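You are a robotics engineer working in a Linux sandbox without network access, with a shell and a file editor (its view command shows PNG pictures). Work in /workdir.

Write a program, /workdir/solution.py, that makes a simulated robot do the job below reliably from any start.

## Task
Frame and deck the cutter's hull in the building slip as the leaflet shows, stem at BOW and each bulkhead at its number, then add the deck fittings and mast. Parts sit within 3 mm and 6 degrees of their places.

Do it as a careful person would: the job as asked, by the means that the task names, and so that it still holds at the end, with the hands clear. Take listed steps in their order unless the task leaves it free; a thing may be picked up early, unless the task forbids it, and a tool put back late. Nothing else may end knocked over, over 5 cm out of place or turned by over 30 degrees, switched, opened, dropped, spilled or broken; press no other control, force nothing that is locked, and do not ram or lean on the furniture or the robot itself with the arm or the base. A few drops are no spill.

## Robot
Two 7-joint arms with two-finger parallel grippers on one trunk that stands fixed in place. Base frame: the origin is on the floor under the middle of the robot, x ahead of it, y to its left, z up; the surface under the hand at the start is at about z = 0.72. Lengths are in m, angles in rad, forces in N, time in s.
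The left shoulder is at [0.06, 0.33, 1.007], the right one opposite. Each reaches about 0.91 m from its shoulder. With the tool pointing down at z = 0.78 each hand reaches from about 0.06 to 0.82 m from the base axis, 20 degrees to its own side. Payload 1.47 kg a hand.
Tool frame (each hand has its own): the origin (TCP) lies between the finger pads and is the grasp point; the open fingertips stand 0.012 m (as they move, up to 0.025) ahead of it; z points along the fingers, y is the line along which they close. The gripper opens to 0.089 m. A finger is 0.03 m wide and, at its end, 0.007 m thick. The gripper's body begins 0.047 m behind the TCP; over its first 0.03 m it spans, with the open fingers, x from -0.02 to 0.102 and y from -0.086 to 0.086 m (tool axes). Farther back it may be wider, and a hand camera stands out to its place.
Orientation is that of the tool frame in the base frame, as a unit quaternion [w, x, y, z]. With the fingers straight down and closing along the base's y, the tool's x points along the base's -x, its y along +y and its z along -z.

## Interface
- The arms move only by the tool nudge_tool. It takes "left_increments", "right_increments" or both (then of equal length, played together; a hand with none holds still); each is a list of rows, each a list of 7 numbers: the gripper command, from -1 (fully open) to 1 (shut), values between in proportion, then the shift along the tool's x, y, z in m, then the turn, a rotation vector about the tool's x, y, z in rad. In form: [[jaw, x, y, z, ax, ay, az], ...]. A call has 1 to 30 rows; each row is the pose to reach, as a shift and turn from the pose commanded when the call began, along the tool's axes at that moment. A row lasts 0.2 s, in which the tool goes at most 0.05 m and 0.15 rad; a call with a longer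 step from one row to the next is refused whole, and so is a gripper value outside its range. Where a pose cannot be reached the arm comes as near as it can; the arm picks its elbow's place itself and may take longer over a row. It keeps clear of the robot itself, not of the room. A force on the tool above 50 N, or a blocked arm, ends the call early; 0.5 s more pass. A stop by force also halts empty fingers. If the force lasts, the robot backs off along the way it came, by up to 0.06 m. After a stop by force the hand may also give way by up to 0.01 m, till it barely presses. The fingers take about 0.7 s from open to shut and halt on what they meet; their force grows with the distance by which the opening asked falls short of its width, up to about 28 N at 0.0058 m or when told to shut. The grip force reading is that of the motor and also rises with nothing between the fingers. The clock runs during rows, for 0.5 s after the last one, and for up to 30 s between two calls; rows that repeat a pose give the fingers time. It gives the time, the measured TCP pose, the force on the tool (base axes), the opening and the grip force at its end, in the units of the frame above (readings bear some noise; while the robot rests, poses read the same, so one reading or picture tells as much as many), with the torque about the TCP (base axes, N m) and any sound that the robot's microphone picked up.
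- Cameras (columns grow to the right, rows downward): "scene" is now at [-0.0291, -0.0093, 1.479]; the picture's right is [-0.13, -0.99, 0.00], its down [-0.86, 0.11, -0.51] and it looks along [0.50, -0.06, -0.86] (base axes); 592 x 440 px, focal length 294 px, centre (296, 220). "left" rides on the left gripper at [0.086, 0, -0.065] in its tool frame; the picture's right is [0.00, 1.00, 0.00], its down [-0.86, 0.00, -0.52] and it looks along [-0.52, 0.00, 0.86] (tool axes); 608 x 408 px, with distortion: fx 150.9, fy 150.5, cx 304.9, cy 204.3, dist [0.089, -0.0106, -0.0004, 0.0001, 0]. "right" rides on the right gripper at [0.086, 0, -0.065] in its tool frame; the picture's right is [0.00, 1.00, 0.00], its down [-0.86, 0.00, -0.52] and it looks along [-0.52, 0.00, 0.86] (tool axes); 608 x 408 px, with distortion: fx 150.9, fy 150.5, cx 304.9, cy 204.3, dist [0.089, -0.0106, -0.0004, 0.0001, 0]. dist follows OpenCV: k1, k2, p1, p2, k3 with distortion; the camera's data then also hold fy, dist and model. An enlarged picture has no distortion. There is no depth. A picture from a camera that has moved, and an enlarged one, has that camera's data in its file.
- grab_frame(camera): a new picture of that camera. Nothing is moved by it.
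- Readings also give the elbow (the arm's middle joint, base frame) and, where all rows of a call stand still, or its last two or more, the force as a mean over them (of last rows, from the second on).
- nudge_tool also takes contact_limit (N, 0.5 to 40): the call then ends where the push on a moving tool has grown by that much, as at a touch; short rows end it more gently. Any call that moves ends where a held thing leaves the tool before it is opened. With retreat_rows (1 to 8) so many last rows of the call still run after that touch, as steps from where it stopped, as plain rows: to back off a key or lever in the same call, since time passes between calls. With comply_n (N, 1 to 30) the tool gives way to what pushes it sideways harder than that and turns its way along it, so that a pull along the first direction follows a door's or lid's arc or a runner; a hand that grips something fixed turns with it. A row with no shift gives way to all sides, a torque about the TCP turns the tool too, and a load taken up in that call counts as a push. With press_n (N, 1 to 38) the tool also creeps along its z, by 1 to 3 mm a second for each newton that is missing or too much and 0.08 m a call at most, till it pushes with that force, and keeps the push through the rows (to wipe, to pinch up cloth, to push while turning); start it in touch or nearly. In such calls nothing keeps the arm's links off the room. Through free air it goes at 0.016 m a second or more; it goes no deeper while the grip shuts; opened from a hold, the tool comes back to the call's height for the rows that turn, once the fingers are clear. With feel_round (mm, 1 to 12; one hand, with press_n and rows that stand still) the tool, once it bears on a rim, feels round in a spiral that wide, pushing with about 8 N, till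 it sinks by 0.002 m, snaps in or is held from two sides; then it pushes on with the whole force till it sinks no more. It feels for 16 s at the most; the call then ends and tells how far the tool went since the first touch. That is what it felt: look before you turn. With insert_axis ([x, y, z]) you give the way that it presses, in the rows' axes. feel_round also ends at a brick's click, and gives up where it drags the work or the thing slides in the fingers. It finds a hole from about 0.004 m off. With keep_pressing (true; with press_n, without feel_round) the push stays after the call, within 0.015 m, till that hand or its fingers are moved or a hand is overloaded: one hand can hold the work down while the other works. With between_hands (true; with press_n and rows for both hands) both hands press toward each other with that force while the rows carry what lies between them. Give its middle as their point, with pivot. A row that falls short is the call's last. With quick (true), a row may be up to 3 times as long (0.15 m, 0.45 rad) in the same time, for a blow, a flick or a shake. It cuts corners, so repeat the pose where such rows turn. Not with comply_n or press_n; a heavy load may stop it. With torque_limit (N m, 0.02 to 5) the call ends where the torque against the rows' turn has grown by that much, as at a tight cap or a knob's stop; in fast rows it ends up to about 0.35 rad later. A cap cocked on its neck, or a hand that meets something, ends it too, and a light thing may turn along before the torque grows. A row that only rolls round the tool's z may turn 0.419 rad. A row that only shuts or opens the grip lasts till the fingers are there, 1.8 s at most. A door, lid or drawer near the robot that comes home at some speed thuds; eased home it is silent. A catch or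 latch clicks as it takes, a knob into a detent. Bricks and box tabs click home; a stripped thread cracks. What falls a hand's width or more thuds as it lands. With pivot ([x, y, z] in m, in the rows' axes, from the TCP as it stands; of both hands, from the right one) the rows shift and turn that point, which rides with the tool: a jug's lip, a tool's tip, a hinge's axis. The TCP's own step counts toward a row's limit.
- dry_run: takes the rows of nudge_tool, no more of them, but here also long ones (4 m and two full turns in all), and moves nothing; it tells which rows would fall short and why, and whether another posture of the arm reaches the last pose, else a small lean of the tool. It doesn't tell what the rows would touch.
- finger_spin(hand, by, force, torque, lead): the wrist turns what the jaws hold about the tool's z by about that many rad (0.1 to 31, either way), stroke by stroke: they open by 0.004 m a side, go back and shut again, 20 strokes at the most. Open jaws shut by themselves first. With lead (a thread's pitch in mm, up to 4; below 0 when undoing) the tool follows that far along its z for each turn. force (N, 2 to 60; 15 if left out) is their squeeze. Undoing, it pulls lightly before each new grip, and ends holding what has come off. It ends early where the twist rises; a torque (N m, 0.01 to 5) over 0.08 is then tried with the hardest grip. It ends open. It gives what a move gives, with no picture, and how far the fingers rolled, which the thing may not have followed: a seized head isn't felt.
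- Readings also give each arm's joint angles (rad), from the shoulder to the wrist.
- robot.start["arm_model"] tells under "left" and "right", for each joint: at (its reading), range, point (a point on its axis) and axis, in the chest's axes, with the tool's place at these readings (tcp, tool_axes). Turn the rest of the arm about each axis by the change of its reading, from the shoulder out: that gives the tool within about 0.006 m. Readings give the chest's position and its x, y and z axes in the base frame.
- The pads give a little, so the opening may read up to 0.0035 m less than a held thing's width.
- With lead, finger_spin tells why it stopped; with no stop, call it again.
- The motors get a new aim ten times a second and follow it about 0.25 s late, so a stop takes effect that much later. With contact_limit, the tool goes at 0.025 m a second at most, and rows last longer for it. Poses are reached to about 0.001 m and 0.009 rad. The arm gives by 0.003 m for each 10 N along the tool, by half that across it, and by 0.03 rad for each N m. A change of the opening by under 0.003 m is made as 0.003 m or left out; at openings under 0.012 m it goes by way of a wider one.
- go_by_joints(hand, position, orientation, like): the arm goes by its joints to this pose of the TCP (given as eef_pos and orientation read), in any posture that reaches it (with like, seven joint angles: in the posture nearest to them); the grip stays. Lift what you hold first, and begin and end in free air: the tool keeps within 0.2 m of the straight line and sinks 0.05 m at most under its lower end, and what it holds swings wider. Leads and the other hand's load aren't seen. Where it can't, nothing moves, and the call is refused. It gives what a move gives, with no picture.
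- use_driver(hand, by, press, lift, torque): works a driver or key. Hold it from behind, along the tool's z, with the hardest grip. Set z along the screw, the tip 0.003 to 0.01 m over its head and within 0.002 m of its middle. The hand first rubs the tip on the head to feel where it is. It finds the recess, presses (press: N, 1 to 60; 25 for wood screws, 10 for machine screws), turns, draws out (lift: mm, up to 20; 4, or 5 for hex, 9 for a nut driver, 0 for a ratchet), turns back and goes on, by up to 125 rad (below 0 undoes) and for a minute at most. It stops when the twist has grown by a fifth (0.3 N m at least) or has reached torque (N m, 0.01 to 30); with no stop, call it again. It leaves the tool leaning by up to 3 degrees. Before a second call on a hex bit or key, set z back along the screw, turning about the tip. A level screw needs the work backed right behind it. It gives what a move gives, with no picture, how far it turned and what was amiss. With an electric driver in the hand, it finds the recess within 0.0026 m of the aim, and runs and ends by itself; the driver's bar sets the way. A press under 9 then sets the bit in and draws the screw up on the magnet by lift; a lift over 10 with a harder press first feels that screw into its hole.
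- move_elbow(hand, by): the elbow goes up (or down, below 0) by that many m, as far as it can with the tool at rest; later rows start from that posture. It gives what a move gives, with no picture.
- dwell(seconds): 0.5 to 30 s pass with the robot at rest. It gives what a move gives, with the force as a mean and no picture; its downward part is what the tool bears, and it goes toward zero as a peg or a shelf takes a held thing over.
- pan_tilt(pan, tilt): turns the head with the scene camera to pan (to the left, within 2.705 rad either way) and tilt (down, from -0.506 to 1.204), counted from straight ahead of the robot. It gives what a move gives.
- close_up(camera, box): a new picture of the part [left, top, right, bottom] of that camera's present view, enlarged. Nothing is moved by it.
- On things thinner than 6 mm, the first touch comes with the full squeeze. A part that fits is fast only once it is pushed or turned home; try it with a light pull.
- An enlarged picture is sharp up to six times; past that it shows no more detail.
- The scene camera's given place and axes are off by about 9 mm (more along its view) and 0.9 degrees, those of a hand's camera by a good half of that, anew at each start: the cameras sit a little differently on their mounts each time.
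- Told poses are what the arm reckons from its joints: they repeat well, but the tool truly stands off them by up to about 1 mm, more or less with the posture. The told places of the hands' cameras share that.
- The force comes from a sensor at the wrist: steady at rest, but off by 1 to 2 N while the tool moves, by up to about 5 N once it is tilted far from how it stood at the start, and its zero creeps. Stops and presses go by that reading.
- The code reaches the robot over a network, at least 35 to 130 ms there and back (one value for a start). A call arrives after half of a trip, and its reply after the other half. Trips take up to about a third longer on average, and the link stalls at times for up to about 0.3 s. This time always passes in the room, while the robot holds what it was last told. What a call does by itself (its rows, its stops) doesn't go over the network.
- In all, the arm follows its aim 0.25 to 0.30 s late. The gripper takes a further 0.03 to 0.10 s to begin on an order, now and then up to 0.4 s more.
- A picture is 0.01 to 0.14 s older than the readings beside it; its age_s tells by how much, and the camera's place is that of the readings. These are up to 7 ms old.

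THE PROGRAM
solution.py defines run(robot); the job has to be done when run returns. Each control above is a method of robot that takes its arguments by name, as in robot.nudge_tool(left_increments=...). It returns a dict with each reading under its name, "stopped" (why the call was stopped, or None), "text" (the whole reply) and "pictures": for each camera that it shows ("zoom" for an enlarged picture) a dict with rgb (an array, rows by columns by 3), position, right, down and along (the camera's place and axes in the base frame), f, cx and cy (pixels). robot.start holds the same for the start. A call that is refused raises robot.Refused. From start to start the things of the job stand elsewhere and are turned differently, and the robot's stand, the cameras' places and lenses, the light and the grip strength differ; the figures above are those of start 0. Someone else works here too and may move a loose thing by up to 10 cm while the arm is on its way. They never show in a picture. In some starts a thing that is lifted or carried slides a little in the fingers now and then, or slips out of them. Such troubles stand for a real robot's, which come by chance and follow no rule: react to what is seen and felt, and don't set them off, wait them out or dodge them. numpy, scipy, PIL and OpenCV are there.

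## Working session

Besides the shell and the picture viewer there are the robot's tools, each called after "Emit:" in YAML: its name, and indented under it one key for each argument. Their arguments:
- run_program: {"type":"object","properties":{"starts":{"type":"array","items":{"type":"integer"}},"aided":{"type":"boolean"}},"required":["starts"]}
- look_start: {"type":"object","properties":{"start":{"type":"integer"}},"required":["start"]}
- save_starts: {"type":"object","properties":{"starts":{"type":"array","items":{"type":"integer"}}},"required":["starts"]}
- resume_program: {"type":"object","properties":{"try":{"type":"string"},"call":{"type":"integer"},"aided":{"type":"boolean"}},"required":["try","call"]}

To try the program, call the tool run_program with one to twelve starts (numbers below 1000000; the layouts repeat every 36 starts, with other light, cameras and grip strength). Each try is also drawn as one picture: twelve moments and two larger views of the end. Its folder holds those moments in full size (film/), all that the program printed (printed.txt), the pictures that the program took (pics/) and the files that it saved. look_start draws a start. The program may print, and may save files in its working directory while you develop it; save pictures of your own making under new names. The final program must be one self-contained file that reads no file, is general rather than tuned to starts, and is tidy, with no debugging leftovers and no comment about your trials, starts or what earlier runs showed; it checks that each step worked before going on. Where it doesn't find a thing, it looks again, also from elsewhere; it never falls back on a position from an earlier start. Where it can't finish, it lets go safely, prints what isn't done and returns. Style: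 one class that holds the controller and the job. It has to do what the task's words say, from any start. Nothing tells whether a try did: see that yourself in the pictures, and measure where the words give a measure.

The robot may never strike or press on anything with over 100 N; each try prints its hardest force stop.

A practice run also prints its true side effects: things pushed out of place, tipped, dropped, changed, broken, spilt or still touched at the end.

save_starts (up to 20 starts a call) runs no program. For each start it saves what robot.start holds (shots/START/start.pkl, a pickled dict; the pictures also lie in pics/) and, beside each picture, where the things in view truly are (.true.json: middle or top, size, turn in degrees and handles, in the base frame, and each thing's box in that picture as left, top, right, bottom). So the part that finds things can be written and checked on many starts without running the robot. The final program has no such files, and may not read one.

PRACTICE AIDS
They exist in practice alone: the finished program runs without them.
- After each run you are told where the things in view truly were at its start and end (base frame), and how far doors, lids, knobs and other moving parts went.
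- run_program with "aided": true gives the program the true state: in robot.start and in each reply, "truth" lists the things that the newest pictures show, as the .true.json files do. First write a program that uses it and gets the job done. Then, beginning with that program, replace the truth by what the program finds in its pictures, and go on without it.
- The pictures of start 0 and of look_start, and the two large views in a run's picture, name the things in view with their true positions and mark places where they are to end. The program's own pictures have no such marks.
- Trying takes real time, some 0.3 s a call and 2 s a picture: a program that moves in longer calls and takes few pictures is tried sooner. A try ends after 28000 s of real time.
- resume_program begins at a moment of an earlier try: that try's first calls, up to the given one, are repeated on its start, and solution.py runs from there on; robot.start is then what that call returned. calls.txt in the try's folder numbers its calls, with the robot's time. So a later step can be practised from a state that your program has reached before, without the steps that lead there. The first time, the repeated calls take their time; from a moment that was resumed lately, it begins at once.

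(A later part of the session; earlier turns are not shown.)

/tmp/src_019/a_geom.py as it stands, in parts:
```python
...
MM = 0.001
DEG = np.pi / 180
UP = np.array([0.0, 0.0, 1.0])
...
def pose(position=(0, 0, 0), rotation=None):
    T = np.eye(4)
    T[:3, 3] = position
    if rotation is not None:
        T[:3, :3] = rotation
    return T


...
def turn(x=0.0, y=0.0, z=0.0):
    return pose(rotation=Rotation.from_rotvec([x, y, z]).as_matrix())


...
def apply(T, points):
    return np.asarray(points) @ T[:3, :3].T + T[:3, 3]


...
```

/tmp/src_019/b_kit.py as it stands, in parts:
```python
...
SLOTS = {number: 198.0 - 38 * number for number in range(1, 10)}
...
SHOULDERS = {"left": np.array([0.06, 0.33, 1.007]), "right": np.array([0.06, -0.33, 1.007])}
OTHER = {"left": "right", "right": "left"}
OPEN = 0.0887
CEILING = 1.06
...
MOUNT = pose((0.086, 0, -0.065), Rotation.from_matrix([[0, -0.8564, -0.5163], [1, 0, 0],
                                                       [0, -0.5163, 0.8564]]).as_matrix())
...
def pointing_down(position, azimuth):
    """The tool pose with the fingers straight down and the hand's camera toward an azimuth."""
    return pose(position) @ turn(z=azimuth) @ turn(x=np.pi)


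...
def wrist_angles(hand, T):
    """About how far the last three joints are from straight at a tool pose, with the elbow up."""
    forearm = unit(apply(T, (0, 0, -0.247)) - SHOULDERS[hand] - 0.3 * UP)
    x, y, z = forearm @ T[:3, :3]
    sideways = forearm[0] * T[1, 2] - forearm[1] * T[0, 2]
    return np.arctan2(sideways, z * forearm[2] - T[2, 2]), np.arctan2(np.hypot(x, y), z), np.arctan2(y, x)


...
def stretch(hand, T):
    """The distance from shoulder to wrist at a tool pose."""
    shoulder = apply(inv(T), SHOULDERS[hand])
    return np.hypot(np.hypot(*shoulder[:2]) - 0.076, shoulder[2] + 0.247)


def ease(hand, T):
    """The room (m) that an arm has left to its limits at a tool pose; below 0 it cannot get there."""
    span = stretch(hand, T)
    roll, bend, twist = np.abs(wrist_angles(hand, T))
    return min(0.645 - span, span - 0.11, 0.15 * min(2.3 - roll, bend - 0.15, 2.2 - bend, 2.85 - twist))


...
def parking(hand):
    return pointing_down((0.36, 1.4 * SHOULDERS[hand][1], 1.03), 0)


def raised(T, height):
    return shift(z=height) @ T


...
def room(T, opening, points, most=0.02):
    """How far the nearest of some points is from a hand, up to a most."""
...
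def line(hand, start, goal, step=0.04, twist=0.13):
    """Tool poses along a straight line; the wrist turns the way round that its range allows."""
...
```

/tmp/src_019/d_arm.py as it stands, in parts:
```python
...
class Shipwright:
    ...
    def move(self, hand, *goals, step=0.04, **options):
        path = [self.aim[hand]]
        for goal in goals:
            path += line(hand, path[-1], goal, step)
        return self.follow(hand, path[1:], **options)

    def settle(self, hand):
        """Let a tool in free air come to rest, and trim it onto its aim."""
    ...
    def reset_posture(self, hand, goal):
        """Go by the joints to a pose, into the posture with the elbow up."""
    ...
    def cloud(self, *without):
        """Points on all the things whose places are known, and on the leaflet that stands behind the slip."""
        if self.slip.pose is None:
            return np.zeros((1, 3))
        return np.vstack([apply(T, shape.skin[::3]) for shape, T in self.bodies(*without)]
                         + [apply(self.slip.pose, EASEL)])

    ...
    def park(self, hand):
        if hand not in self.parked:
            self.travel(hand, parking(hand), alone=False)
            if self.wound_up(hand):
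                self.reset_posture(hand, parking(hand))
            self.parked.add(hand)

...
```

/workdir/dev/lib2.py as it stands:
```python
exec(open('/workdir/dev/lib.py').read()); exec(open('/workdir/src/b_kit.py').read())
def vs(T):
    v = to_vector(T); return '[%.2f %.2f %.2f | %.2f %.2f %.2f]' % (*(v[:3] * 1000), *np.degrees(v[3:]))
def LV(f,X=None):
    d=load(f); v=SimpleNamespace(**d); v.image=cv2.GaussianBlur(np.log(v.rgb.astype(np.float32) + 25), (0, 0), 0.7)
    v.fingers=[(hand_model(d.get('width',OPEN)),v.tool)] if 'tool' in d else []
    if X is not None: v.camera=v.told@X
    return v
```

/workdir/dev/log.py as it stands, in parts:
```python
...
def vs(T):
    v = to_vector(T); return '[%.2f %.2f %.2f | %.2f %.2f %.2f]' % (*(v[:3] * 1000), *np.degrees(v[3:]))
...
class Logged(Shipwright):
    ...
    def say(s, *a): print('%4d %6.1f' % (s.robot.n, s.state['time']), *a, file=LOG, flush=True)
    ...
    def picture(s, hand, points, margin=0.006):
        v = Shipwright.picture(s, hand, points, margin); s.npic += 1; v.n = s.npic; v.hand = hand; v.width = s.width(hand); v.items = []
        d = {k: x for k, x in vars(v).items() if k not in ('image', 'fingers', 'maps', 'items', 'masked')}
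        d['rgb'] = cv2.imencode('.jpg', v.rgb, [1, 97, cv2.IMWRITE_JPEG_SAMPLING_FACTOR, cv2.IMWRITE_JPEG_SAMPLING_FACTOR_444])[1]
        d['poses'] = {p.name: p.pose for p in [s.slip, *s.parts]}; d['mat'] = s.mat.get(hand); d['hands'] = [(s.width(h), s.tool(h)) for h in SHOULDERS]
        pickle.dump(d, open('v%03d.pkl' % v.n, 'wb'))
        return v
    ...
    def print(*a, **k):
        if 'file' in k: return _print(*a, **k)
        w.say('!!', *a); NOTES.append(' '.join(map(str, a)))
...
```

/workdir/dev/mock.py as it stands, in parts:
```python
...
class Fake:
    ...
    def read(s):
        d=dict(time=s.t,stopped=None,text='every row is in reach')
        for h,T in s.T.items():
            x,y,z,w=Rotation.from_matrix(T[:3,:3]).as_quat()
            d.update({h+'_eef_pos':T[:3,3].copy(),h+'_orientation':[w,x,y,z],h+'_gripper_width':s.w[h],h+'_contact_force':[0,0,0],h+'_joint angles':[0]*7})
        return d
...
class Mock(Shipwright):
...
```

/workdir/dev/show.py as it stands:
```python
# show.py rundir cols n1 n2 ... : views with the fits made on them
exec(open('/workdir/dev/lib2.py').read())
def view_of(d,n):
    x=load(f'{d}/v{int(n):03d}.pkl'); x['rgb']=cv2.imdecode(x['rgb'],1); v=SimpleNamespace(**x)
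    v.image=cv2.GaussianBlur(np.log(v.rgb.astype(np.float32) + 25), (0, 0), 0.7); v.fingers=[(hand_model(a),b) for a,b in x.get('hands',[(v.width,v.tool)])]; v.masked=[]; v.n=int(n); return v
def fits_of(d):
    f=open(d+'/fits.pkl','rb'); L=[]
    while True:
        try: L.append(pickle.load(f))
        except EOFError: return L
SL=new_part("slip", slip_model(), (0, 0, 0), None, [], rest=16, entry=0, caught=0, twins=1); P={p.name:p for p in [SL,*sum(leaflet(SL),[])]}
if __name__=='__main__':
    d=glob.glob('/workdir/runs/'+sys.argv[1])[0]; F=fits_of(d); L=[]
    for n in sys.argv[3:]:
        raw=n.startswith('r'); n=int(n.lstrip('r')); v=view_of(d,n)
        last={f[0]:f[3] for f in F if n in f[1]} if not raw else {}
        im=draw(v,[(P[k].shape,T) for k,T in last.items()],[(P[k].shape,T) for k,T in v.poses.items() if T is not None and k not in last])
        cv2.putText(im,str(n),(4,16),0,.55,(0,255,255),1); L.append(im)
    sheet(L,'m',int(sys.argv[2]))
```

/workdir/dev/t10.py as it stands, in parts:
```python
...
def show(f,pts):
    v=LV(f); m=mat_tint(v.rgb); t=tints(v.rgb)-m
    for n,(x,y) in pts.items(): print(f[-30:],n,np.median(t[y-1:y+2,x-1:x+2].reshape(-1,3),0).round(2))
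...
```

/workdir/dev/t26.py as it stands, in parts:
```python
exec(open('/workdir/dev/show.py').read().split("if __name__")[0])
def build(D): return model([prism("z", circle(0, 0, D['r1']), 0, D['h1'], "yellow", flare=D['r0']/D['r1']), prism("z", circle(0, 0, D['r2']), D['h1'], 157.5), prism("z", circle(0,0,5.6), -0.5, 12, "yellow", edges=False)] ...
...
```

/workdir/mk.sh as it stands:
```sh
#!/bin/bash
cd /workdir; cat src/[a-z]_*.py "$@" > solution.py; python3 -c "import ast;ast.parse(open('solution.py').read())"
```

View /workdir/runs/019_start8/film.png

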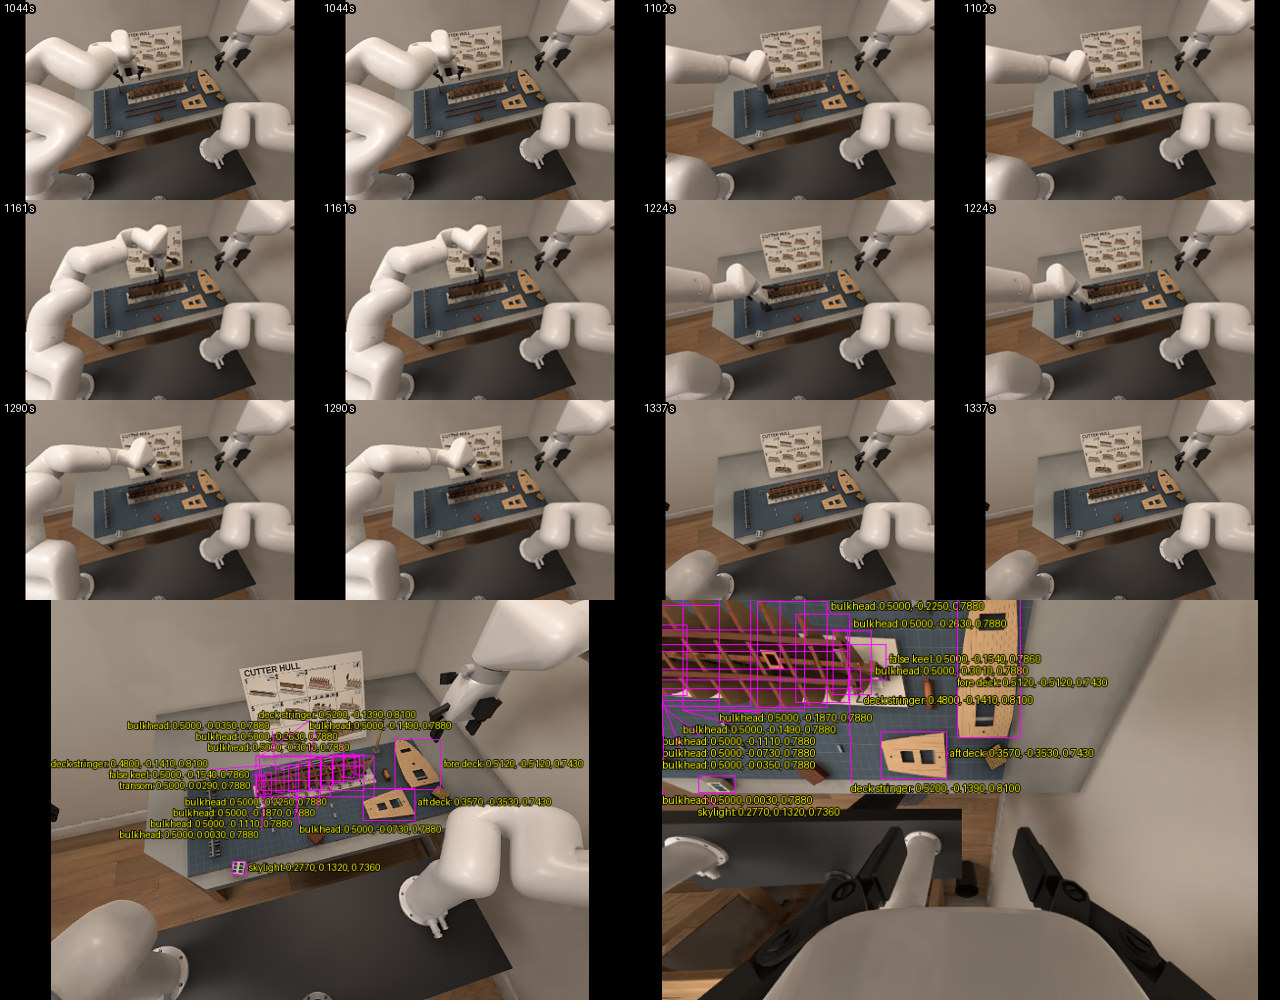

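```bash
cd /workdir && sed -n '/===== port stringer/,/===== aft deck/p' runs/019_start8/log.txt | grep -E "fit|CHECK|=====" | cut -c1-170 | head -64; grep -n -i "dry_run" runs/019_start8/calls.txt | tail -3 | cut -c1-300
```

```text
  43 1114.7 ===== port stringer
  51 1125.3    fit port stringer v[8, 9] d [0.00 0.31 -0.40 | -0.77 0.02 0.16] sh 0.98/0.98 n 132 sd 2.00 0.06 0.16 0.41 0.11 0.04
  59 1137.8    fit keel v[10] d [-1.18 -0.14 -0.49 | -0.57 -0.14 0.06] sh 0.83/0.83 n 210 sd 0.31 0.61 0.61 0.50 0.21 0.07
  59 1137.8    fit port stringer v[10] d [-0.19 0.09 -1.17 | 0.15 0.48 0.10] sh 0.74/0.67 n 50 sd 1.03 0.06 1.04 0.56 0.82 0.04
  59 1137.8    fit port stringer v[10] d [0.51 0.11 -6.10 | 0.17 -1.51 0.11] sh 0.79/0.75 n 52 sd 5.01 0.06 1.73 0.56 1.09 0.04
  63 1142.0    fit keel v[11] d [-1.01 -0.16 -0.32 | -0.27 0.36 0.03] sh 0.84/0.83 n 218 sd 0.31 0.35 0.58 0.29 0.21 0.07
  63 1142.0    fit port stringer v[11] d [-0.01 0.17 -0.02 | 0.15 0.01 -0.08] sh 0.89/0.82 n 49 sd 1.05 0.05 0.99 0.51 0.77 0.03
  63 1142.0    fit port stringer v[11] d [-0.32 0.11 0.56 | 0.09 0.36 -0.05] sh 0.93/0.88 n 48 sd 5.02 0.05 1.57 0.51 0.99 0.03
  74 1159.9    fit keel v[12, 13] d [-1.40 -0.34 0.93 | -1.03 0.03 -0.02] sh 0.80/0.75 n 656 sd 0.11 0.50 0.16 0.41 0.09 0.05
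  74 1159.9    fit port stringer v[12, 13] d [-1.59 -0.05 4.57 | -0.83 1.54 0.16] sh 0.87/0.88 n 176 sd 0.25 0.07 0.18 0.62 0.10 0.04
  74 1159.9 CHECK port stringer False [-2.94 0.94 5.13 | -1.86 1.57 0.13]
  74 1159.9 ===== port stringer
  84 1171.9    fit port stringer v[14, 15] d [1.51 0.62 0.38 | -0.37 0.07 -0.04] sh 0.90/0.89 n 128 sd 0.21 0.07 0.18 0.39 0.12 0.05
  94 1185.3    fit keel v[16] d [-1.07 -0.75 -0.30 | -1.19 -0.09 -0.14] sh 0.89/0.87 n 199 sd 0.40 0.63 0.72 0.52 0.25 0.06
  94 1185.3    fit port stringer v[16] d [-0.39 0.26 -2.84 | 0.53 1.04 -0.11] sh 0.86/0.83 n 40 sd 1.06 0.05 1.51 0.54 0.99 0.04
  94 1185.3    fit port stringer v[16] d [0.51 0.24 -4.13 | 0.49 -1.39 -0.11] sh 0.87/0.84 n 43 sd 5.03 0.05 1.95 0.54 1.53 0.04
  97 1188.8    fit keel v[17] d [-0.20 0.76 0.16 | 0.45 -0.17 0.11] sh 0.91/0.92 n 122 sd 0.27 0.40 0.70 0.36 0.24 0.06
  97 1188.8    fit port stringer v[17] d [-0.77 0.02 -2.34 | -0.24 1.59 0.14] sh 0.79/0.75 n 41 sd 1.11 0.05 1.54 0.48 1.01 0.04
  97 1188.8    fit port stringer v[17] d [-1.02 -0.03 -1.28 | -0.34 2.48 0.15] sh 0.88/0.85 n 41 sd 5.05 0.05 1.80 0.48 1.56 0.04
 101 1192.4    fit keel v[18] d [-0.23 0.39 -0.59 | 0.52 -0.14 -0.02] sh 0.87/0.88 n 130 sd 0.43 0.42 0.76 0.37 0.24 0.07
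 101 1192.4    fit port stringer v[18] d [-0.27 0.05 -1.65 | 0.36 0.62 -0.15] sh 0.88/0.87 n 44 sd 1.09 0.05 1.54 0.50 1.01 0.04
 101 1192.4    fit port stringer v[18] d [-0.29 0.02 -2.92 | 0.29 0.65 -0.14] sh 0.91/0.89 n 44 sd 5.05 0.05 1.99 0.50 1.60 0.04
 115 1213.2    fit keel v[19, 20] d [-1.08 -0.19 0.03 | -0.83 -0.11 0.01] sh 0.83/0.84 n 745 sd 0.11 0.51 0.13 0.42 0.09 0.05
 115 1213.2    fit port stringer v[19, 20] d [-0.34 -0.04 4.94 | -1.99 1.80 0.18] sh 0.93/0.90 n 176 sd 0.31 0.07 0.17 0.58 0.12 0.05
 115 1213.2 CHECK port stringer False [-1.57 0.85 4.67 | -2.82 1.69 0.17]
 115 1213.2 ===== starboard stringer
 123 1225.2    fit starboard stringer v[21, 22] d [-0.40 0.70 -0.43 | -0.69 0.00 0.23] sh 0.98/0.97 n 109 sd 0.12 0.08 0.20 0.31 0.12 0.05
 131 1238.3    fit keel v[23] d [-1.15 0.30 -0.17 | -0.38 -0.13 0.11] sh 0.86/0.85 n 179 sd 0.33 0.21 0.83 0.19 0.25 0.06
 131 1238.3    fit starboard stringer v[23] d [-0.11 0.96 -3.87 | 0.57 1.20 0.21] sh 0.88/0.86 n 42 sd 0.64 0.07 1.75 0.54 0.70 0.05
 131 1238.3    fit starboard stringer v[23] d [-0.31 0.99 -6.28 | 0.61 1.98 0.21] sh 0.90/0.86 n 42 sd 1.90 0.07 2.52 0.54 1.47 0.05
 134 1242.0    fit keel v[24] d [0.10 0.05 0.06 | -0.22 -0.07 0.00] sh 0.86/0.85 n 132 sd 0.39 0.35 0.71 0.32 0.24 0.06
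 134 1242.0    fit starboard stringer v[24] d [-0.29 0.05 -3.46 | -0.41 1.11 0.18] sh 0.93/0.89 n 38 sd 0.62 0.07 1.76 0.53 0.71 0.05
 134 1242.0    fit starboard stringer v[24] d [0.99 0.08 -4.66 | -0.48 2.13 0.22] sh 0.96/0.93 n 40 sd 1.83 0.07 2.48 0.52 1.47 0.04
 137 1244.5    fit keel v[25] d [-0.09 -0.04 0.09 | 0.28 -0.09 -0.05] sh 0.88/0.86 n 131 sd 0.41 0.34 0.73 0.31 0.24 0.06
 137 1244.5    fit starboard stringer v[25] d [-0.09 -0.05 0.21 | 0.13 -0.15 -0.07] sh 0.87/0.88 n 42 sd 0.59 0.07 1.77 0.53 0.72 0.04
 137 1244.5    fit starboard stringer v[25] d [-3.03 -0.17 4.37 | 0.09 -3.07 -0.12] sh 0.91/0.89 n 42 sd 1.68 0.07 2.55 0.53 1.47 0.04
 140 1247.1    fit keel v[26] d [-0.65 0.30 0.15 | 0.07 -0.18 -0.03] sh 0.83/0.85 n 127 sd 0.44 0.36 0.70 0.32 0.24 0.06
 140 1247.1    fit starboard stringer v[26] d [-0.23 -0.06 -0.63 | 0.10 0.27 -0.06] sh 0.91/0.89 n 39 sd 0.63 0.07 1.74 0.50 0.69 0.05
 140 1247.1    fit starboard stringer v[26] d [-0.81 0.08 -4.85 | 0.02 1.51 0.03] sh 0.95/0.92 n 38 sd 2.01 0.07 2.50 0.50 1.52 0.05
 152 1265.6    fit keel v[27, 28] d [-1.39 0.14 -0.07 | -0.41 -0.13 0.02] sh 0.87/0.88 n 593 sd 0.11 0.36 0.11 0.30 0.08 0.03
 152 1265.6    fit starboard stringer v[27, 28] d [-0.00 -0.18 -0.39 | -3.07 0.12 0.16] sh 0.93/0.87 n 139 sd 1.50 0.06 0.18 0.52 0.13 0.05
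 152 1265.6 CHECK starboard stringer True [0.00 0.00 0.00 | 0.00 0.00 0.00]
 152 1265.6 ===== port stringer
 161 1276.5    fit port stringer v[29, 30] d [0.00 -0.15 0.19 | 0.38 -0.16 0.11] sh 0.94/0.93 n 127 sd 2.00 0.06 0.16 0.43 0.12 0.05
 169 1287.6    fit keel v[31] d [-1.47 -0.37 -0.68 | -0.94 0.03 -0.03] sh 0.86/0.86 n 200 sd 0.32 0.45 0.87 0.34 0.23 0.07
 169 1287.6    fit port stringer v[31] d [-0.81 0.37 0.48 | 0.36 2.20 -0.18] sh 0.81/0.82 n 39 sd 1.07 0.08 1.11 0.54 1.05 0.05
 169 1287.6    fit port stringer v[31] d [-0.90 0.18 -0.12 | 0.16 1.79 -0.09] sh 0.92/0.91 n 40 sd 5.04 0.08 2.70 0.54 1.70 0.05
 174 1293.0    fit keel v[32] d [-0.01 0.86 -0.31 | 0.61 -0.10 -0.06] sh 0.89/0.88 n 203 sd 0.28 0.35 0.67 0.30 0.22 0.07
 174 1293.0    fit port stringer v[32] d [-0.47 0.12 0.54 | 0.12 1.21 -0.05] sh 0.89/0.86 n 41 sd 1.08 0.07 1.10 0.53 1.05 0.05
 174 1293.0    fit port stringer v[32] d [-1.47 0.17 4.26 | 0.15 4.04 -0.09] sh 0.87/0.84 n 39 sd 5.05 0.09 2.84 0.53 1.90 0.05
 189 1314.7    fit keel v[33, 34] d [-1.45 0.02 1.01 | -0.80 0.08 -0.05] sh 0.78/0.74 n 640 sd 0.12 0.48 0.19 0.39 0.10 0.06
 189 1314.7    fit port stringer v[33, 34] d [-0.68 -0.35 -0.19 | -0.69 -0.31 0.12] sh 0.89/0.90 n 166 sd 0.25 0.07 0.15 0.60 0.10 0.05
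 189 1314.7 CHECK port stringer True [0.00 0.00 0.00 | 0.00 0.00 0.00]
 189 1314.7 ===== aft deck
972:972 1329.2 s dry_run
973:973 1329.2 s dry_run
974:974 1329.3 s dry_run
```

```bash
cd /workdir && sed -n '1,/===== port stringer/p' runs/019_start8/log.txt | grep -E "fit" | cut -c1-170; cat > dev/t29.py <<'EOF'
exec(open('/workdir/dev/mock.py').read().split("if __name__")[0])
m=Mock('runs/019_start8/state0043.pkl')
for hand,T in (('left',pointing_down((.48,-.17,.86),-np.pi/2)),('left',pointing_down((.52,.03,.88),0)),('right',pointing_down((.52,-.3,.88),0))):
    other=OTHER[hand]; cloud=m.cloud(); target=T[:3,3]-.03*UP; L=[]
    for azimuth in np.arange(0, 360, 15) * DEG:
        away = np.array([np.cos(azimuth), np.sin(azimuth), 0]); facing = abs(away @ T[:3, 1])
        for distance, swing in product((0.36, 0.42, 0.5), (0, -0.5, 0.5)):
            post = pointing_down((0, 0, 0), azimuth + swing) @ turn(y=-25 * DEG)
            post[:3, 3] = target + distance * (0.82 * away + 0.57 * UP) - post[:3, :3] @ MOUNT[:3, 3]
            side = (post[1, 3] - T[1, 3]) * np.sign(SHOULDERS[other][1])
            if facing>.3 and side>.1: L.append((round(azimuth/DEG),distance,swing,round(ease(other,post),3),np.round(wrist_angles(other,post),2),round(stretch(other,post),3),round(room(post,OPEN,cloud),3)))
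    print(hand,len(L),sum(l[3]>.03 for l in L),sum(l[3]>.03 and l[-1]>.02 for l in L),sum(l[3]>.03 and l[-1]>=.02 for l in L))
EOF
OMP_NUM_THREADS=1 python3 dev/t29.py; grep -rh "row" runs/01[5-8]*/log.txt | grep -i "reach\|arm\|robot" | cut -c1-300 | sort | uniq | head; grep -n "dry" runs/018_start0/log.txt | head -5 | cut -c1-600
```

```text
  17 1073.8    fit transom v[1, 2] d [-0.13 0.43 -0.35 | 0.24 0.51 -0.17] sh 0.78/0.79 n 218 sd 0.02 0.04 0.05 0.08 0.05 0.05
  25 1087.5    fit keel v[3] d [-0.94 0.01 0.15 | -0.43 -0.19 0.03] sh 0.83/0.86 n 186 sd 0.19 0.31 0.32 0.26 0.16 0.07
  25 1087.5    fit transom v[3] d [-0.39 -1.67 0.26 | -0.05 0.19 -0.36] sh 0.94/0.90 n 37 sd 0.02 0.21 0.43 0.45 0.68 0.07
  25 1087.5    fit transom v[3] d [-0.38 -1.72 0.16 | -0.15 0.18 -0.34] sh 0.96/0.92 n 36 sd 0.02 0.23 0.48 0.50 0.68 0.07
  28 1090.3    fit keel v[4] d [-0.49 0.76 -0.79 | 0.67 0.28 -0.07] sh 0.90/0.90 n 159 sd 0.13 0.31 0.31 0.29 0.12 0.06
  28 1090.3    fit transom v[4] d [0.01 1.87 0.69 | -1.59 -0.11 0.07] sh 0.94/0.92 n 37 sd 0.02 0.17 0.42 0.48 0.68 0.07
  28 1090.3    fit transom v[4] d [0.11 -4.55 8.26 | 18.83 1.58 -0.52] sh 0.68/0.63 n 84 sd 0.03 0.13 0.12 0.07 0.07 0.06
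  31 1093.0    fit keel v[5] d [0.12 0.21 0.14 | 0.16 -0.09 -0.02] sh 0.91/0.91 n 150 sd 0.16 0.31 0.36 0.29 0.14 0.06
  31 1093.0    fit transom v[5] d [-0.04 -0.27 -0.05 | 0.27 0.03 -0.21] sh 0.92/0.85 n 37 sd 0.02 0.18 0.42 0.47 0.69 0.07
  31 1093.0    fit transom v[5] d [-0.03 -0.99 -0.29 | 0.97 -0.03 -0.19] sh 0.91/0.82 n 37 sd 0.02 0.21 0.46 0.50 0.69 0.07
  43 1114.7    fit keel v[6, 7] d [-1.63 0.11 0.68 | -0.62 0.11 -0.04] sh 0.69/0.66 n 206 sd 0.13 0.23 0.29 0.13 0.11 0.06
  43 1114.7    fit transom v[6, 7] d [0.02 0.07 -1.73 | 0.28 -0.14 0.66] sh 0.92/0.75 n 192 sd 0.02 0.04 0.07 0.07 0.04 0.05
left 54 33 0 33
left 75 43 0 43
right 75 30 0 30
  44  310.9 every row is in reach
  62  343.6 every row is in reach
  66   98.7    SHORT left [-17.06 63.10 3.90 | 13.03 23.53 -57.68] [588.36 -14.80 1029.00 | 180.00 0.00 0.00] [0.841, 1.007, 0.012, 0.393, -0.456, 1.85, 1.77] ['left hand out of reach, approached as far as the arm can: row 1 (row 1: the arm is stretched; short by 0.004 m and 0.0 rad)']
  67   99.6    SHORT left [-19.41 48.65 25.87 | -0.16 -0.19 0.07] [532.21 -46.72 1060.00 | -143.25 -80.56 -32.86] [0.845, 1.002, 0.005, 0.393, -0.45, 1.854, 1.766] ['left hand out of reach, approached as far as the arm can: row 1 (row 1: the arm is stretched; short by 0.021 m and 0.0 rad)']
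  84  380.9 every row is in reach
 422  699.0    SHORT left [26.08 -59.69 -15.22 | 0.00 0.26 -16.23] [473.47 -149.43 906.26 | -179.97 -0.14 -0.31] [3.06, -1.133, -1.621, 1.419, -1.138, 1.588, 1.614] ['left hand out of reach, approached as far as the arm can: row 13 (row 13: joint 1 at its end (1 is at the shoulder); short by 0.012 m
 423  699.9    SHORT left [0.20 -1.14 130.00 | -0.31 -0.28 -0.47] [499.40 -89.70 1060.00 | 178.18 25.56 0.72] [3.056, -1.122, -1.614, 1.41, -1.124, 1.593, 1.614] ['left hand out of reach, approached as far as the arm can: row 1 (row 1: joint 1 at its end (1 is at the shoulder); short by 0.016 m and 
 425  701.0    SHORT left [26.91 -60.90 -23.62 | -0.34 0.03 -16.23] [473.47 -149.43 906.26 | -179.97 -0.14 -0.31] [3.056, -1.122, -1.614, 1.41, -1.126, 1.595, 1.606] ['left hand out of reach, approached as far as the arm can: row 2 (row 2: joint 1 at its end (1 is at the shoulder); short by 0.022 m 
 426  701.8    SHORT left [1.65 -1.65 121.00 | 0.00 0.00 -0.47] [500.20 -88.50 1060.00 | 177.84 25.51 0.36] [3.06, -1.093, -1.63, 1.395, -1.093, 1.593, 1.599] ['left hand out of reach, approached as far as the arm can: row 1 (row 1: joint 1 at its end (1 is at the shoulder); short by 0.016 m and 0.0
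 467  766.0    SHORT left [13.74 -25.50 0.20 | -0.11 0.23 -14.48] [588.36 -14.80 1029.00 | 180.00 0.00 0.00] [3.061, -1.052, -1.581, 0.986, -1.122, 1.836, 1.218] ['left hand out of reach, approached as far as the arm can: row 8 (row 8: joint 1 at its end (1 is at the shoulder); short by 0.015 m and 
```

```bash
cd /workdir && ls pics | tr '\n' ' '; ls runs/004_start0 runs/004_start0/pics runs/005_start0 | tr '\n' ' '
```

```text
a.png b.png leaf.png m.png m0.png m1.png m15.png m2.png m23.png m3.png m9.png runs/004_start0: calls.txt film film.png h0.pkl h0.png h0z.pkl h0z.png leaf.pkl leaf.png leaf0.pkl leaf0.png leaf1.pkl leaf1.png leaf2.pkl leaf2.png leaf3.pkl leaf3.png part0.pkl part0.png part1.pkl part1.png part2.pkl part2.png part3.pkl part3.png part4.pkl part4.png part5.pkl part5.png part6.pkl part6.png pics printed.txt scene.pkl scene.png solution.py  runs/004_start0/pics: 000_left.json 000_left.png 000_right.json 000_right.png 000_scene.json 000_scene.png 002_scene.json 002_scene.png 003_zoom.json 003_zoom.png 004_zoom.json 004_zoom.png 005_zoom.json 005_zoom.png 006_zoom.json 006_zoom.png 007_zoom.json 007_zoom.png 008_zoom.json 008_zoom.png 009_zoom.json 009_zoom.png 010_zoom.json 010_zoom.png 011_zoom.json 011_zoom.png 012_zoom.json 012_zoom.png 013_zoom.json 013_zoom.png 014_zoom.json 014_zoom.png 016_right.json 016_right.png 017_zoom.json 017_zoom.png  runs/005_start0: aft0.pkl aft0.png aft1.pkl aft1.png bulk0.pkl bulk0.png bulk1.pkl bulk1.png bulk2.pkl bulk2.png bulk3.pkl bulk3.png bulk4.pkl bulk4.png calls.txt film film.png fore0.pkl fore0.png fore1.pkl fore1.png keel0.pkl keel0.png keel1.pkl keel1.png keel2.pkl keel2.png keel3.pkl keel3.png keeltop0.pkl keeltop0.png keeltop1.pkl keeltop1.png keeltop2.pkl keeltop2.png keeltop3.pkl keeltop3.png mast0.pkl mast0.png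 mast1.pkl mast1.png pics printed.txt sky0.pkl sky0.png sky1.pkl sky1.png slip0.pkl slip0.png slip1.pkl slip1.png slip2.pkl slip2.png slipend0.pkl slipend0.png slipend1.pkl slipend1.png slipend2.pkl slipend2.png solution.py str0.pkl str0.png str1.pkl str1.png tran0.pkl tran0.png tran1.pkl tran1.png truth.json 
```

```bash
cd /workdir && python3 -c "
import cv2,numpy as np
L=[cv2.imread(f'runs/004_start0/leaf{i}.png') for i in range(4)]
print([l.shape for l in L])
h=max(l.shape[0] for l in L);w=max(l.shape[1] for l in L)
L=[cv2.copyMakeBorder(l,0,h-l.shape[0],0,w-l.shape[1],0) for l in L]
cv2.imwrite('pics/m.png',np.vstack([np.hstack(L[:2]),np.hstack(L[2:])]))"
```

```text
[(440, 592, 3), (440, 592, 3), (440, 592, 3), (440, 592, 3)]
```

View /workdir/pics/m.png

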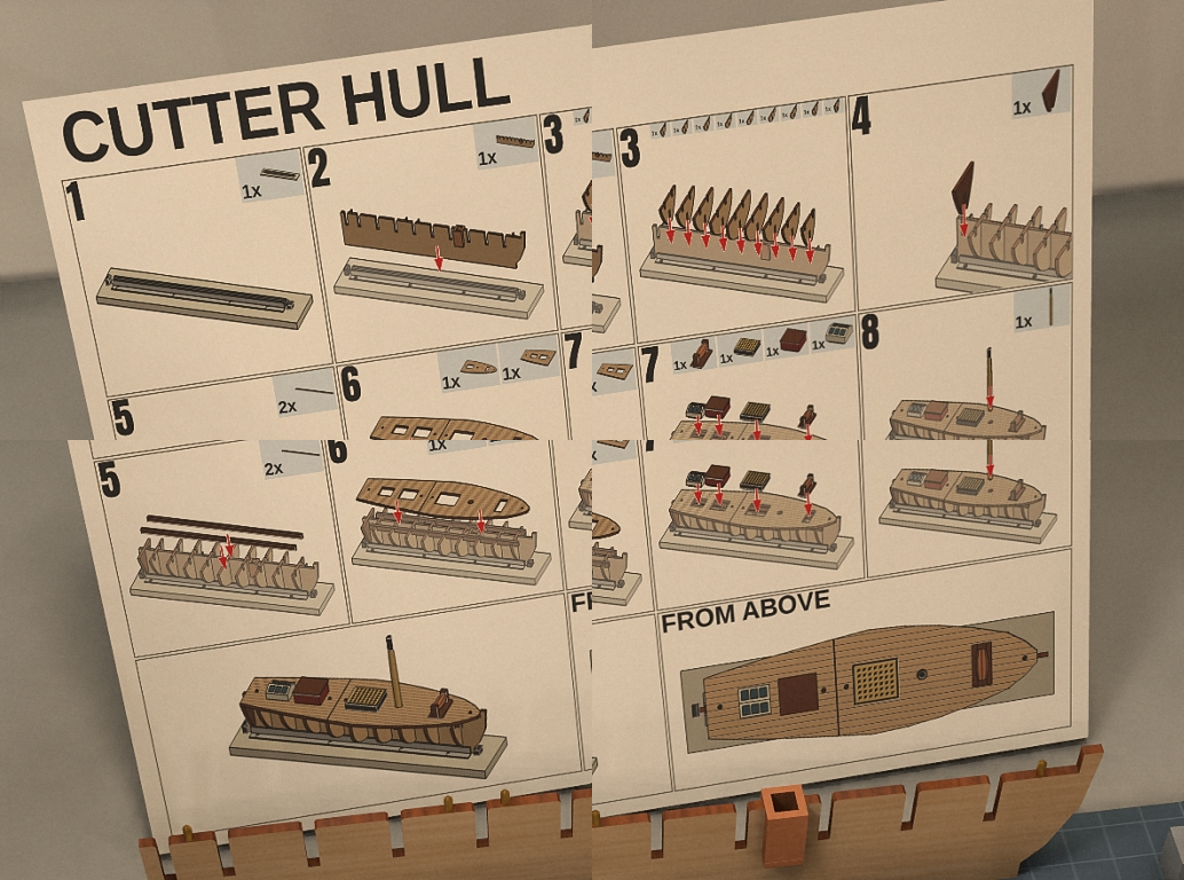

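```bash
cd /workdir && cat > dev/e11.py <<'EOF'
def main(w):
    for hand in SHOULDERS:
        w.move(hand, raised(w.aim[hand], CEILING - w.aim[hand][2, 3])); w.reset_posture(hand, parking(hand)); w.parked.add(hand)
    S = pose((.45, -.0918, .745)) @ turn(z=-np.pi / 2)
    for k, (x, s_) in enumerate(((-137, .47), (-137, .42), (-100, .2), (170, .47), (170, .72))):
        hand = 'left' if x < 0 else 'right'
        c = apply(S, np.array([x, 185 + 105 * s_, 290 * s_ - 25]) * MM)
        R = pointing_down((0, 0, 0), np.pi) @ turn(y=-35 * DEG)
        look = (R @ MOUNT)[:3, 2]
        T = pose(c - (0.18 if s_ > .3 else 0.26) * look - R[:3, :3] @ MOUNT[:3, 3]) @ R
        if s_ < .3: T = raised(T, .04)
        w.say(vs(T), look, ease(hand, T))
        w.park(OTHER[hand]); w.parked.discard(hand)
        w.move(hand, raised(T, .08) , T); w.settle(hand)
        h = .05 if s_ > .3 else .09
        w.picture(hand, c + np.array([(0, h, 0), (0, -h, 0), (0, 0, .03), (0, 0, -.03)]), 0.001)
        w.move(hand, raised(T, .08))
EOF
./mk.sh dev/log.py dev/e11.py
```

```text
(no output)
```

Emit:
run_program:
  starts: [0]
  aided: true

```text
start 0: the program ran to its end; ended at 51 s after 32 calls; force stops 0; side effects: none; picture: runs/020_start0/film.png
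truly, at the start (base frame, m): false keel middle [0.548, -0.105, 0.77], turned -90.0 degrees; bulkhead middle [0.388, 0.245, 0.756], turned 0.0 degrees; bulkhead middle [0.524, 0.245, 0.756], turned 0.0 degrees; bulkhead middle [0.286, 0.245, 0.756], turned 0.0 degrees; bulkhead middle [0.456, 0.245, 0.756], turned 0.0 degrees; bulkhead middle [0.558, 0.245, 0.756], turned 0.0 degrees; bulkhead middle [0.354, 0.245, 0.756], turned 0.0 degrees; bulkhead middle [0.49, 0.245, 0.756], turned 0.0 degrees; bulkhead middle [0.32, 0.245, 0.756], turned 0.0 degrees; bulkhead middle [0.422, 0.245, 0.756], turned 0.0 degrees; transom middle [0.515, 0.143, 0.756], turned -90.0 degrees; deck stringer middle [0.358, -0.032, 0.742], turned -90.0 degrees; deck stringer middle [0.32, -0.032, 0.742], turned -90.0 degrees; aft deck middle [0.307, -0.303, 0.743], turned -90.0 degrees; fore deck middle [0.462, -0.462, 0.743], turned 0.0 degrees; skylight middle [0.227, 0.038, 0.736], turned 18.0 degrees
truly, at the end (base frame, m): false keel middle [0.548, -0.105, 0.77], turned -90.0 degrees; bulkhead middle [0.388, 0.245, 0.756], turned 0.0 degrees; bulkhead middle [0.524, 0.245, 0.756], turned 0.0 degrees; bulkhead middle [0.286, 0.245, 0.756], turned 0.0 degrees; bulkhead middle [0.456, 0.245, 0.756], turned 0.0 degrees; bulkhead middle [0.558, 0.245, 0.756], turned 0.0 degrees; bulkhead middle [0.354, 0.245, 0.756], turned 0.0 degrees; bulkhead middle [0.49, 0.245, 0.756], turned 0.0 degrees; bulkhead middle [0.32, 0.245, 0.756], turned 0.0 degrees; bulkhead middle [0.422, 0.245, 0.756], turned 0.0 degrees; transom middle [0.515, 0.143, 0.756], turned -90.0 degrees; deck stringer middle [0.358, -0.032, 0.742], turned -90.0 degrees; deck stringer middle [0.32, -0.032, 0.742],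 turned -90.0 degrees; aft deck middle [0.307, -0.303, 0.743], turned -90.0 degrees; fore deck middle [0.462, -0.462, 0.743], turned 0.0 degrees; skylight middle [0.227, 0.038, 0.736], turned 18.0 degrees

done 0 calls 32 time 50.5 cpu 3
```

```bash
cd /workdir && cat runs/020_start0/log.txt | cut -c1-200; python3 dev/show.py 020_start0 2 r1 r2 r3 r4
```

```text
   6   10.9 [627.53 45.20 925.35 | 0.00 145.00 0.00] [ 0.9141 -0.     -0.4054] 0.08501833738538064
  11   20.7 [622.28 45.20 910.85 | 0.00 145.00 0.00] [ 0.9141 -0.     -0.4054] 0.08890873059011413
  15   24.2 [526.05 8.20 919.48 | 0.00 145.00 0.00] [ 0.9141 -0.     -0.4054] 0.09991574742064911
  19   28.1 [627.53 -261.80 925.35 | 0.00 145.00 0.00] [ 0.9141 -0.     -0.4054] -0.0031711113283882987
  28   47.0 [653.78 -261.80 997.85 | 0.00 145.00 0.00] [ 0.9141 -0.     -0.4054] -0.011162580110994158
```

View /workdir/pics/m.png

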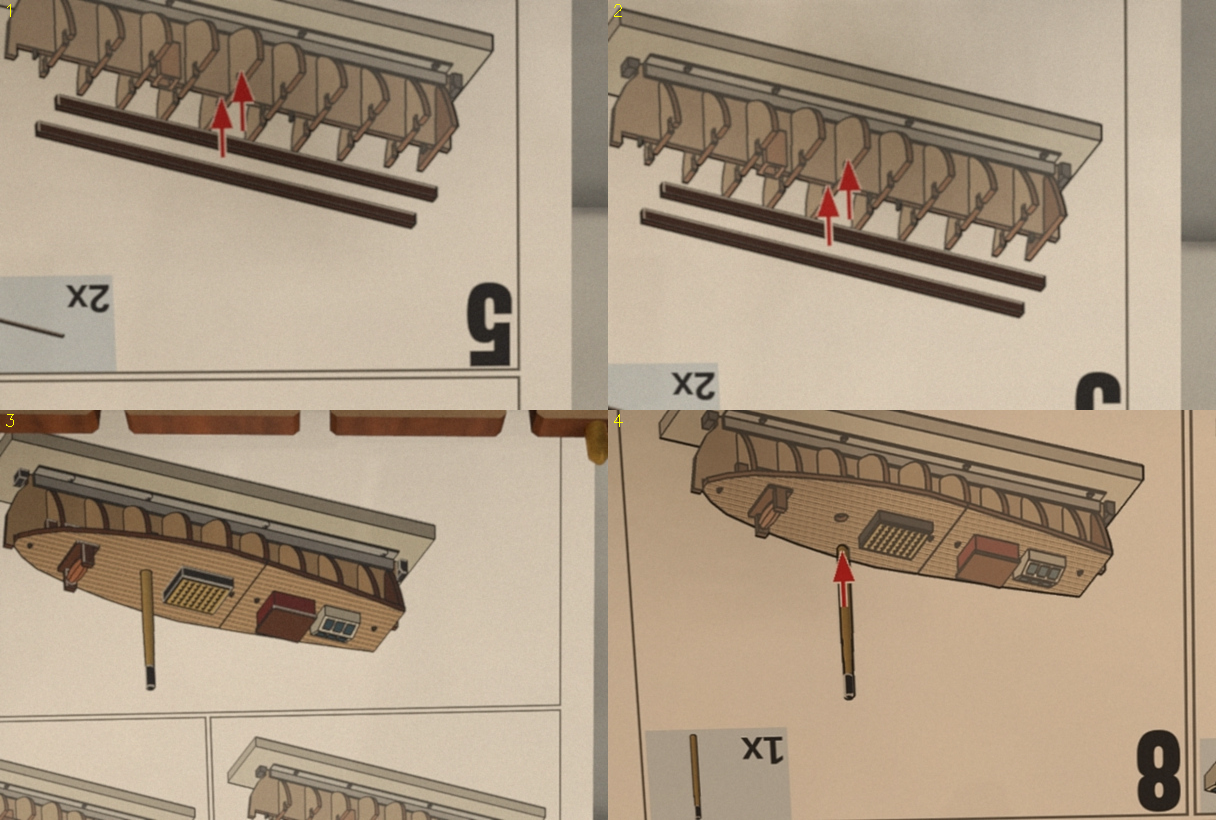

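```bash
cd /workdir && cat > dev/t30.py <<'EOF'
exec(open('/workdir/dev/show.py').read().split("if __name__")[0])
v=view_of('runs/020_start0',2); im=v.rgb[::-1,::-1,::-1]
im=cv2.resize(im[80:408,100:608],None,fx=3,fy=3,interpolation=cv2.INTER_CUBIC)
for x in range(0,im.shape[1],100): cv2.putText(im,str(x),(x,12),0,.4,(255,0,0),1); cv2.line(im,(x,0),(x,20),(255,0,0))
for y in range(0,im.shape[0],100): cv2.putText(im,str(y),(0,y),0,.4,(255,0,0),1); cv2.line(im,(0,y),(20,y),(255,0,0))
cv2.imwrite('pics/m.png',im)
EOF
python3 dev/t30.py
```

```text
(no output)
```

View /workdir/pics/m.png

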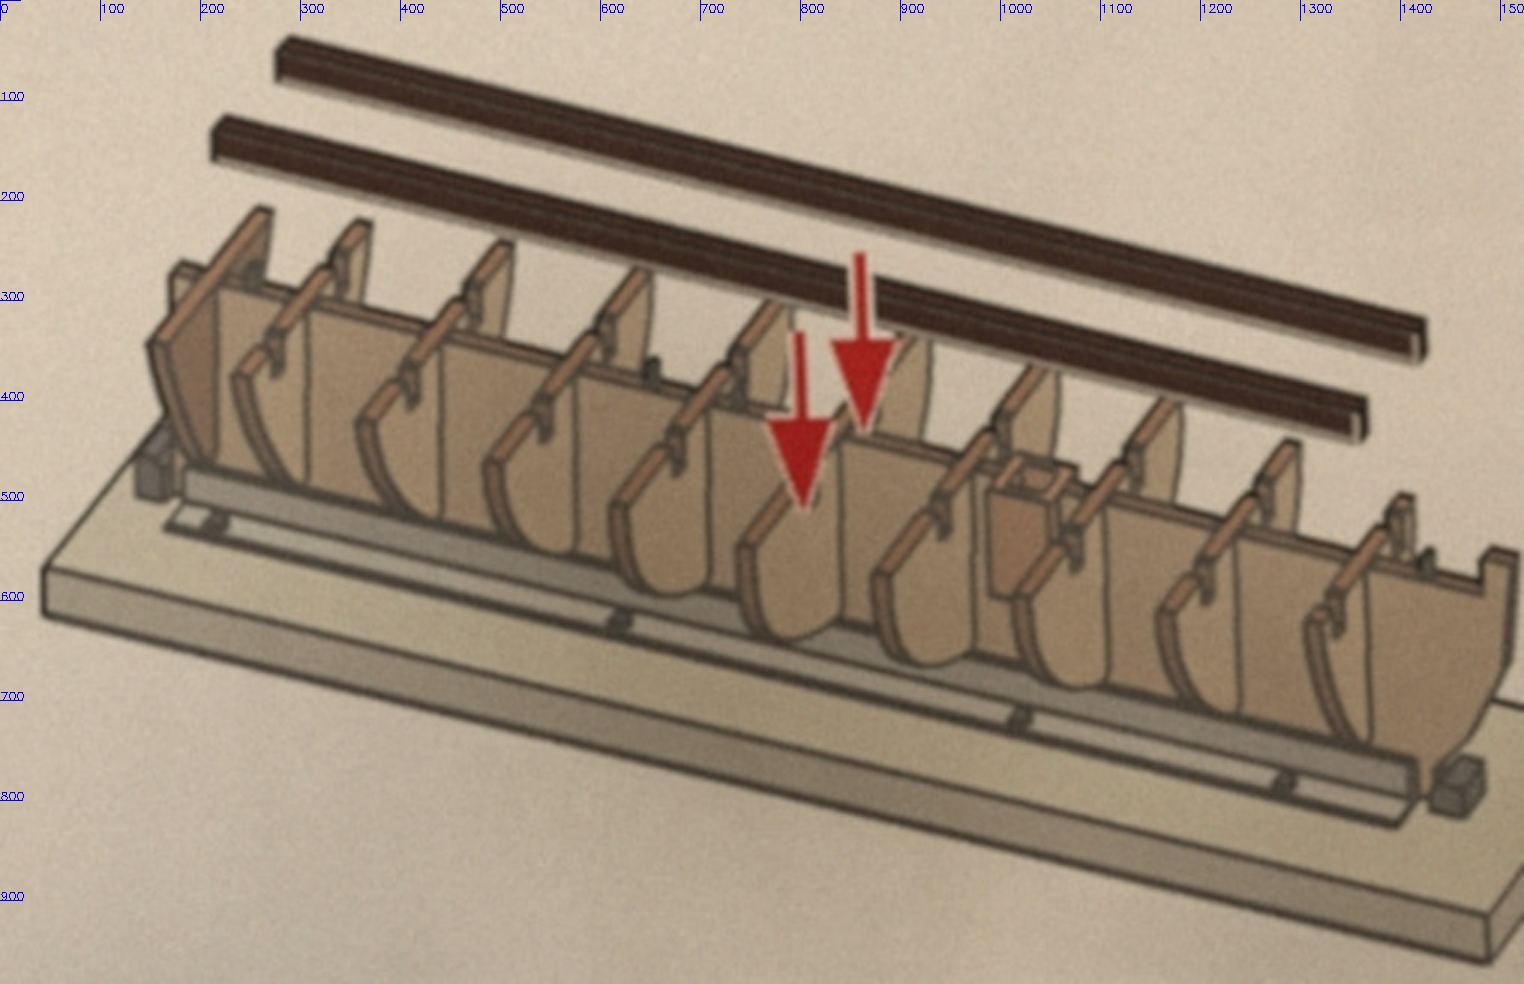

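```bash
cd /workdir && cat > dev/t31.py <<'EOF'
import numpy as np,cv2
from scipy.optimize import least_squares
C=[((-197,-44.9,0),(44,568)),((-197,-44.9,-13.5),(46,614)),((213,-44.9,0),(1487,914)),((213,-44.9,-13.5),(1489,963)),((-170,33,70),(265,208)),((-170,-33,70),(156,344)),
((-144,38,70),(364,220)),((-106,44,70),(506,241)),((-68,48,70),(644,269)),((84,50,70),(1174,399)),((122,42,70),(1293,441)),((160,31,70),(1406,495)),
((-144,-38,70),(241,378)),((-106,-44,70),(367,420)),((-68,-48,70),(493,463)),((-30,-53,70),(619,504)),((8,-57,70),(746,545)),((46,-55,70),(881,573)),((84,-50,70),(1022,597)),((122,-42,70),(1166,611)),((160,-31,70),(1314,621)),
((201.5,0,82),(1500,553)),((-163,-13,3),(215,523)),((-49,-13,3),(619,622)),((65,-13,3),(1019,718)),((141,-13,3),(1283,783))]
X=np.array([c[0] for c in C],float);U=np.array([c[1] for c in C],float)
def pr(p,X): 
    h=np.c_[X,np.ones(len(X))]; return (h@p[:8].reshape(2,4).T)/(1+X@p[8:]*1e-4)[:,None]
p0=np.r_[np.linalg.lstsq(np.c_[X,np.ones(len(X))],U,rcond=None)[0].T.ravel(),0,0,0]
r=least_squares(lambda p:(pr(p,X)-U).ravel(),p0,loss='soft_l1'); p=r.x; print(p.round(3),np.abs(r.fun).mean(),np.abs(r.fun).max())
for y,L in((-20,[((-1,-3,0),(213,131)),((-1,3,0),(225,116)),((-1,-3,-10),(213,161)),((1,3,0),(1366,398)),((1,-3,-10),(1356,442))]),(20,[((-1,-3,0),(277,51)),((-1,3,0),(290,37)),((-1,-3,-10),(278,81)),((1,3,0),(1425,319)),((1,-3,-10),(1415,363))])):
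    A=np.array([l[0] for l in L],float);B=np.array([l[1] for l in L],float)
    q=least_squares(lambda q:(pr(p,A*(q[2]/2,1,1)+(q[0],y,q[1]))-B).ravel(),[0,120,330]); print('centre x, top z, length',q.x.round(2),np.abs(q.fun).max())
im=cv2.imread('pics/m.png')
EOF
python3 dev/t31.py
```

```text
[ 3.53300e+00  1.63300e+00 -9.00000e-03  8.12533e+02  8.75000e-01
 -2.00600e+00 -3.15600e+00  6.45707e+02  3.57000e-01  8.99000e-01
  9.63000e-01] 0.9606041534085233 6.570641726604947
centre x, top z, length [  6.52 134.27 329.43] 1.951340810799877
centre x, top z, length [  6.59 134.09 329.23] 2.0609400680107797
```

```bash
cd /workdir && cat >> dev/t31.py <<'EOF'
exec(open('/workdir/dev/show.py').read().split("if __name__")[0])
def seg(a,b,c):
    a,b=pr(p,np.array([a,b],float)); cv2.line(im,tuple((a*16).astype(int)),tuple((b*16).astype(int)),c,1,cv2.LINE_AA,4)
for x in SLOTS.values():
    seg((x+2.5,-2.5,70),(x+2.5,-2.5,18),(0,255,0)); seg((x+2.5,-17,70),(x+2.5,17,70),(0,255,0))
for y in(-20,20):
    for e in(-165,165):
        x=8+e
        for a,b in(((-3,0),(3,0)),((-3,0),(-3,-10)),((3,0),(3,-10)),((-3,-10),(3,-10))): seg((x,y+a[0],134.2+a[1]),(x,y+b[0],134.2+b[1]),(0,255,255))
    seg((8,y,134),(8,y,50),(255,255,0))
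Z=[cv2.resize(im[y:y+330,x:x+250],None,fx=2,fy=2,interpolation=cv2.INTER_CUBIC) for x,y in((150,20),(720,230),(1240,290))]
cv2.imwrite('pics/m0.png',np.hstack(Z))
EOF
python3 dev/t31.py
```

```text
[ 3.53300e+00  1.63300e+00 -9.00000e-03  8.12533e+02  8.75000e-01
 -2.00600e+00 -3.15600e+00  6.45707e+02  3.57000e-01  8.99000e-01
  9.63000e-01] 0.9606041534085233 6.570641726604947
centre x, top z, length [  6.52 134.27 329.43] 1.951340810799877
centre x, top z, length [  6.59 134.09 329.23] 2.0609400680107797
```

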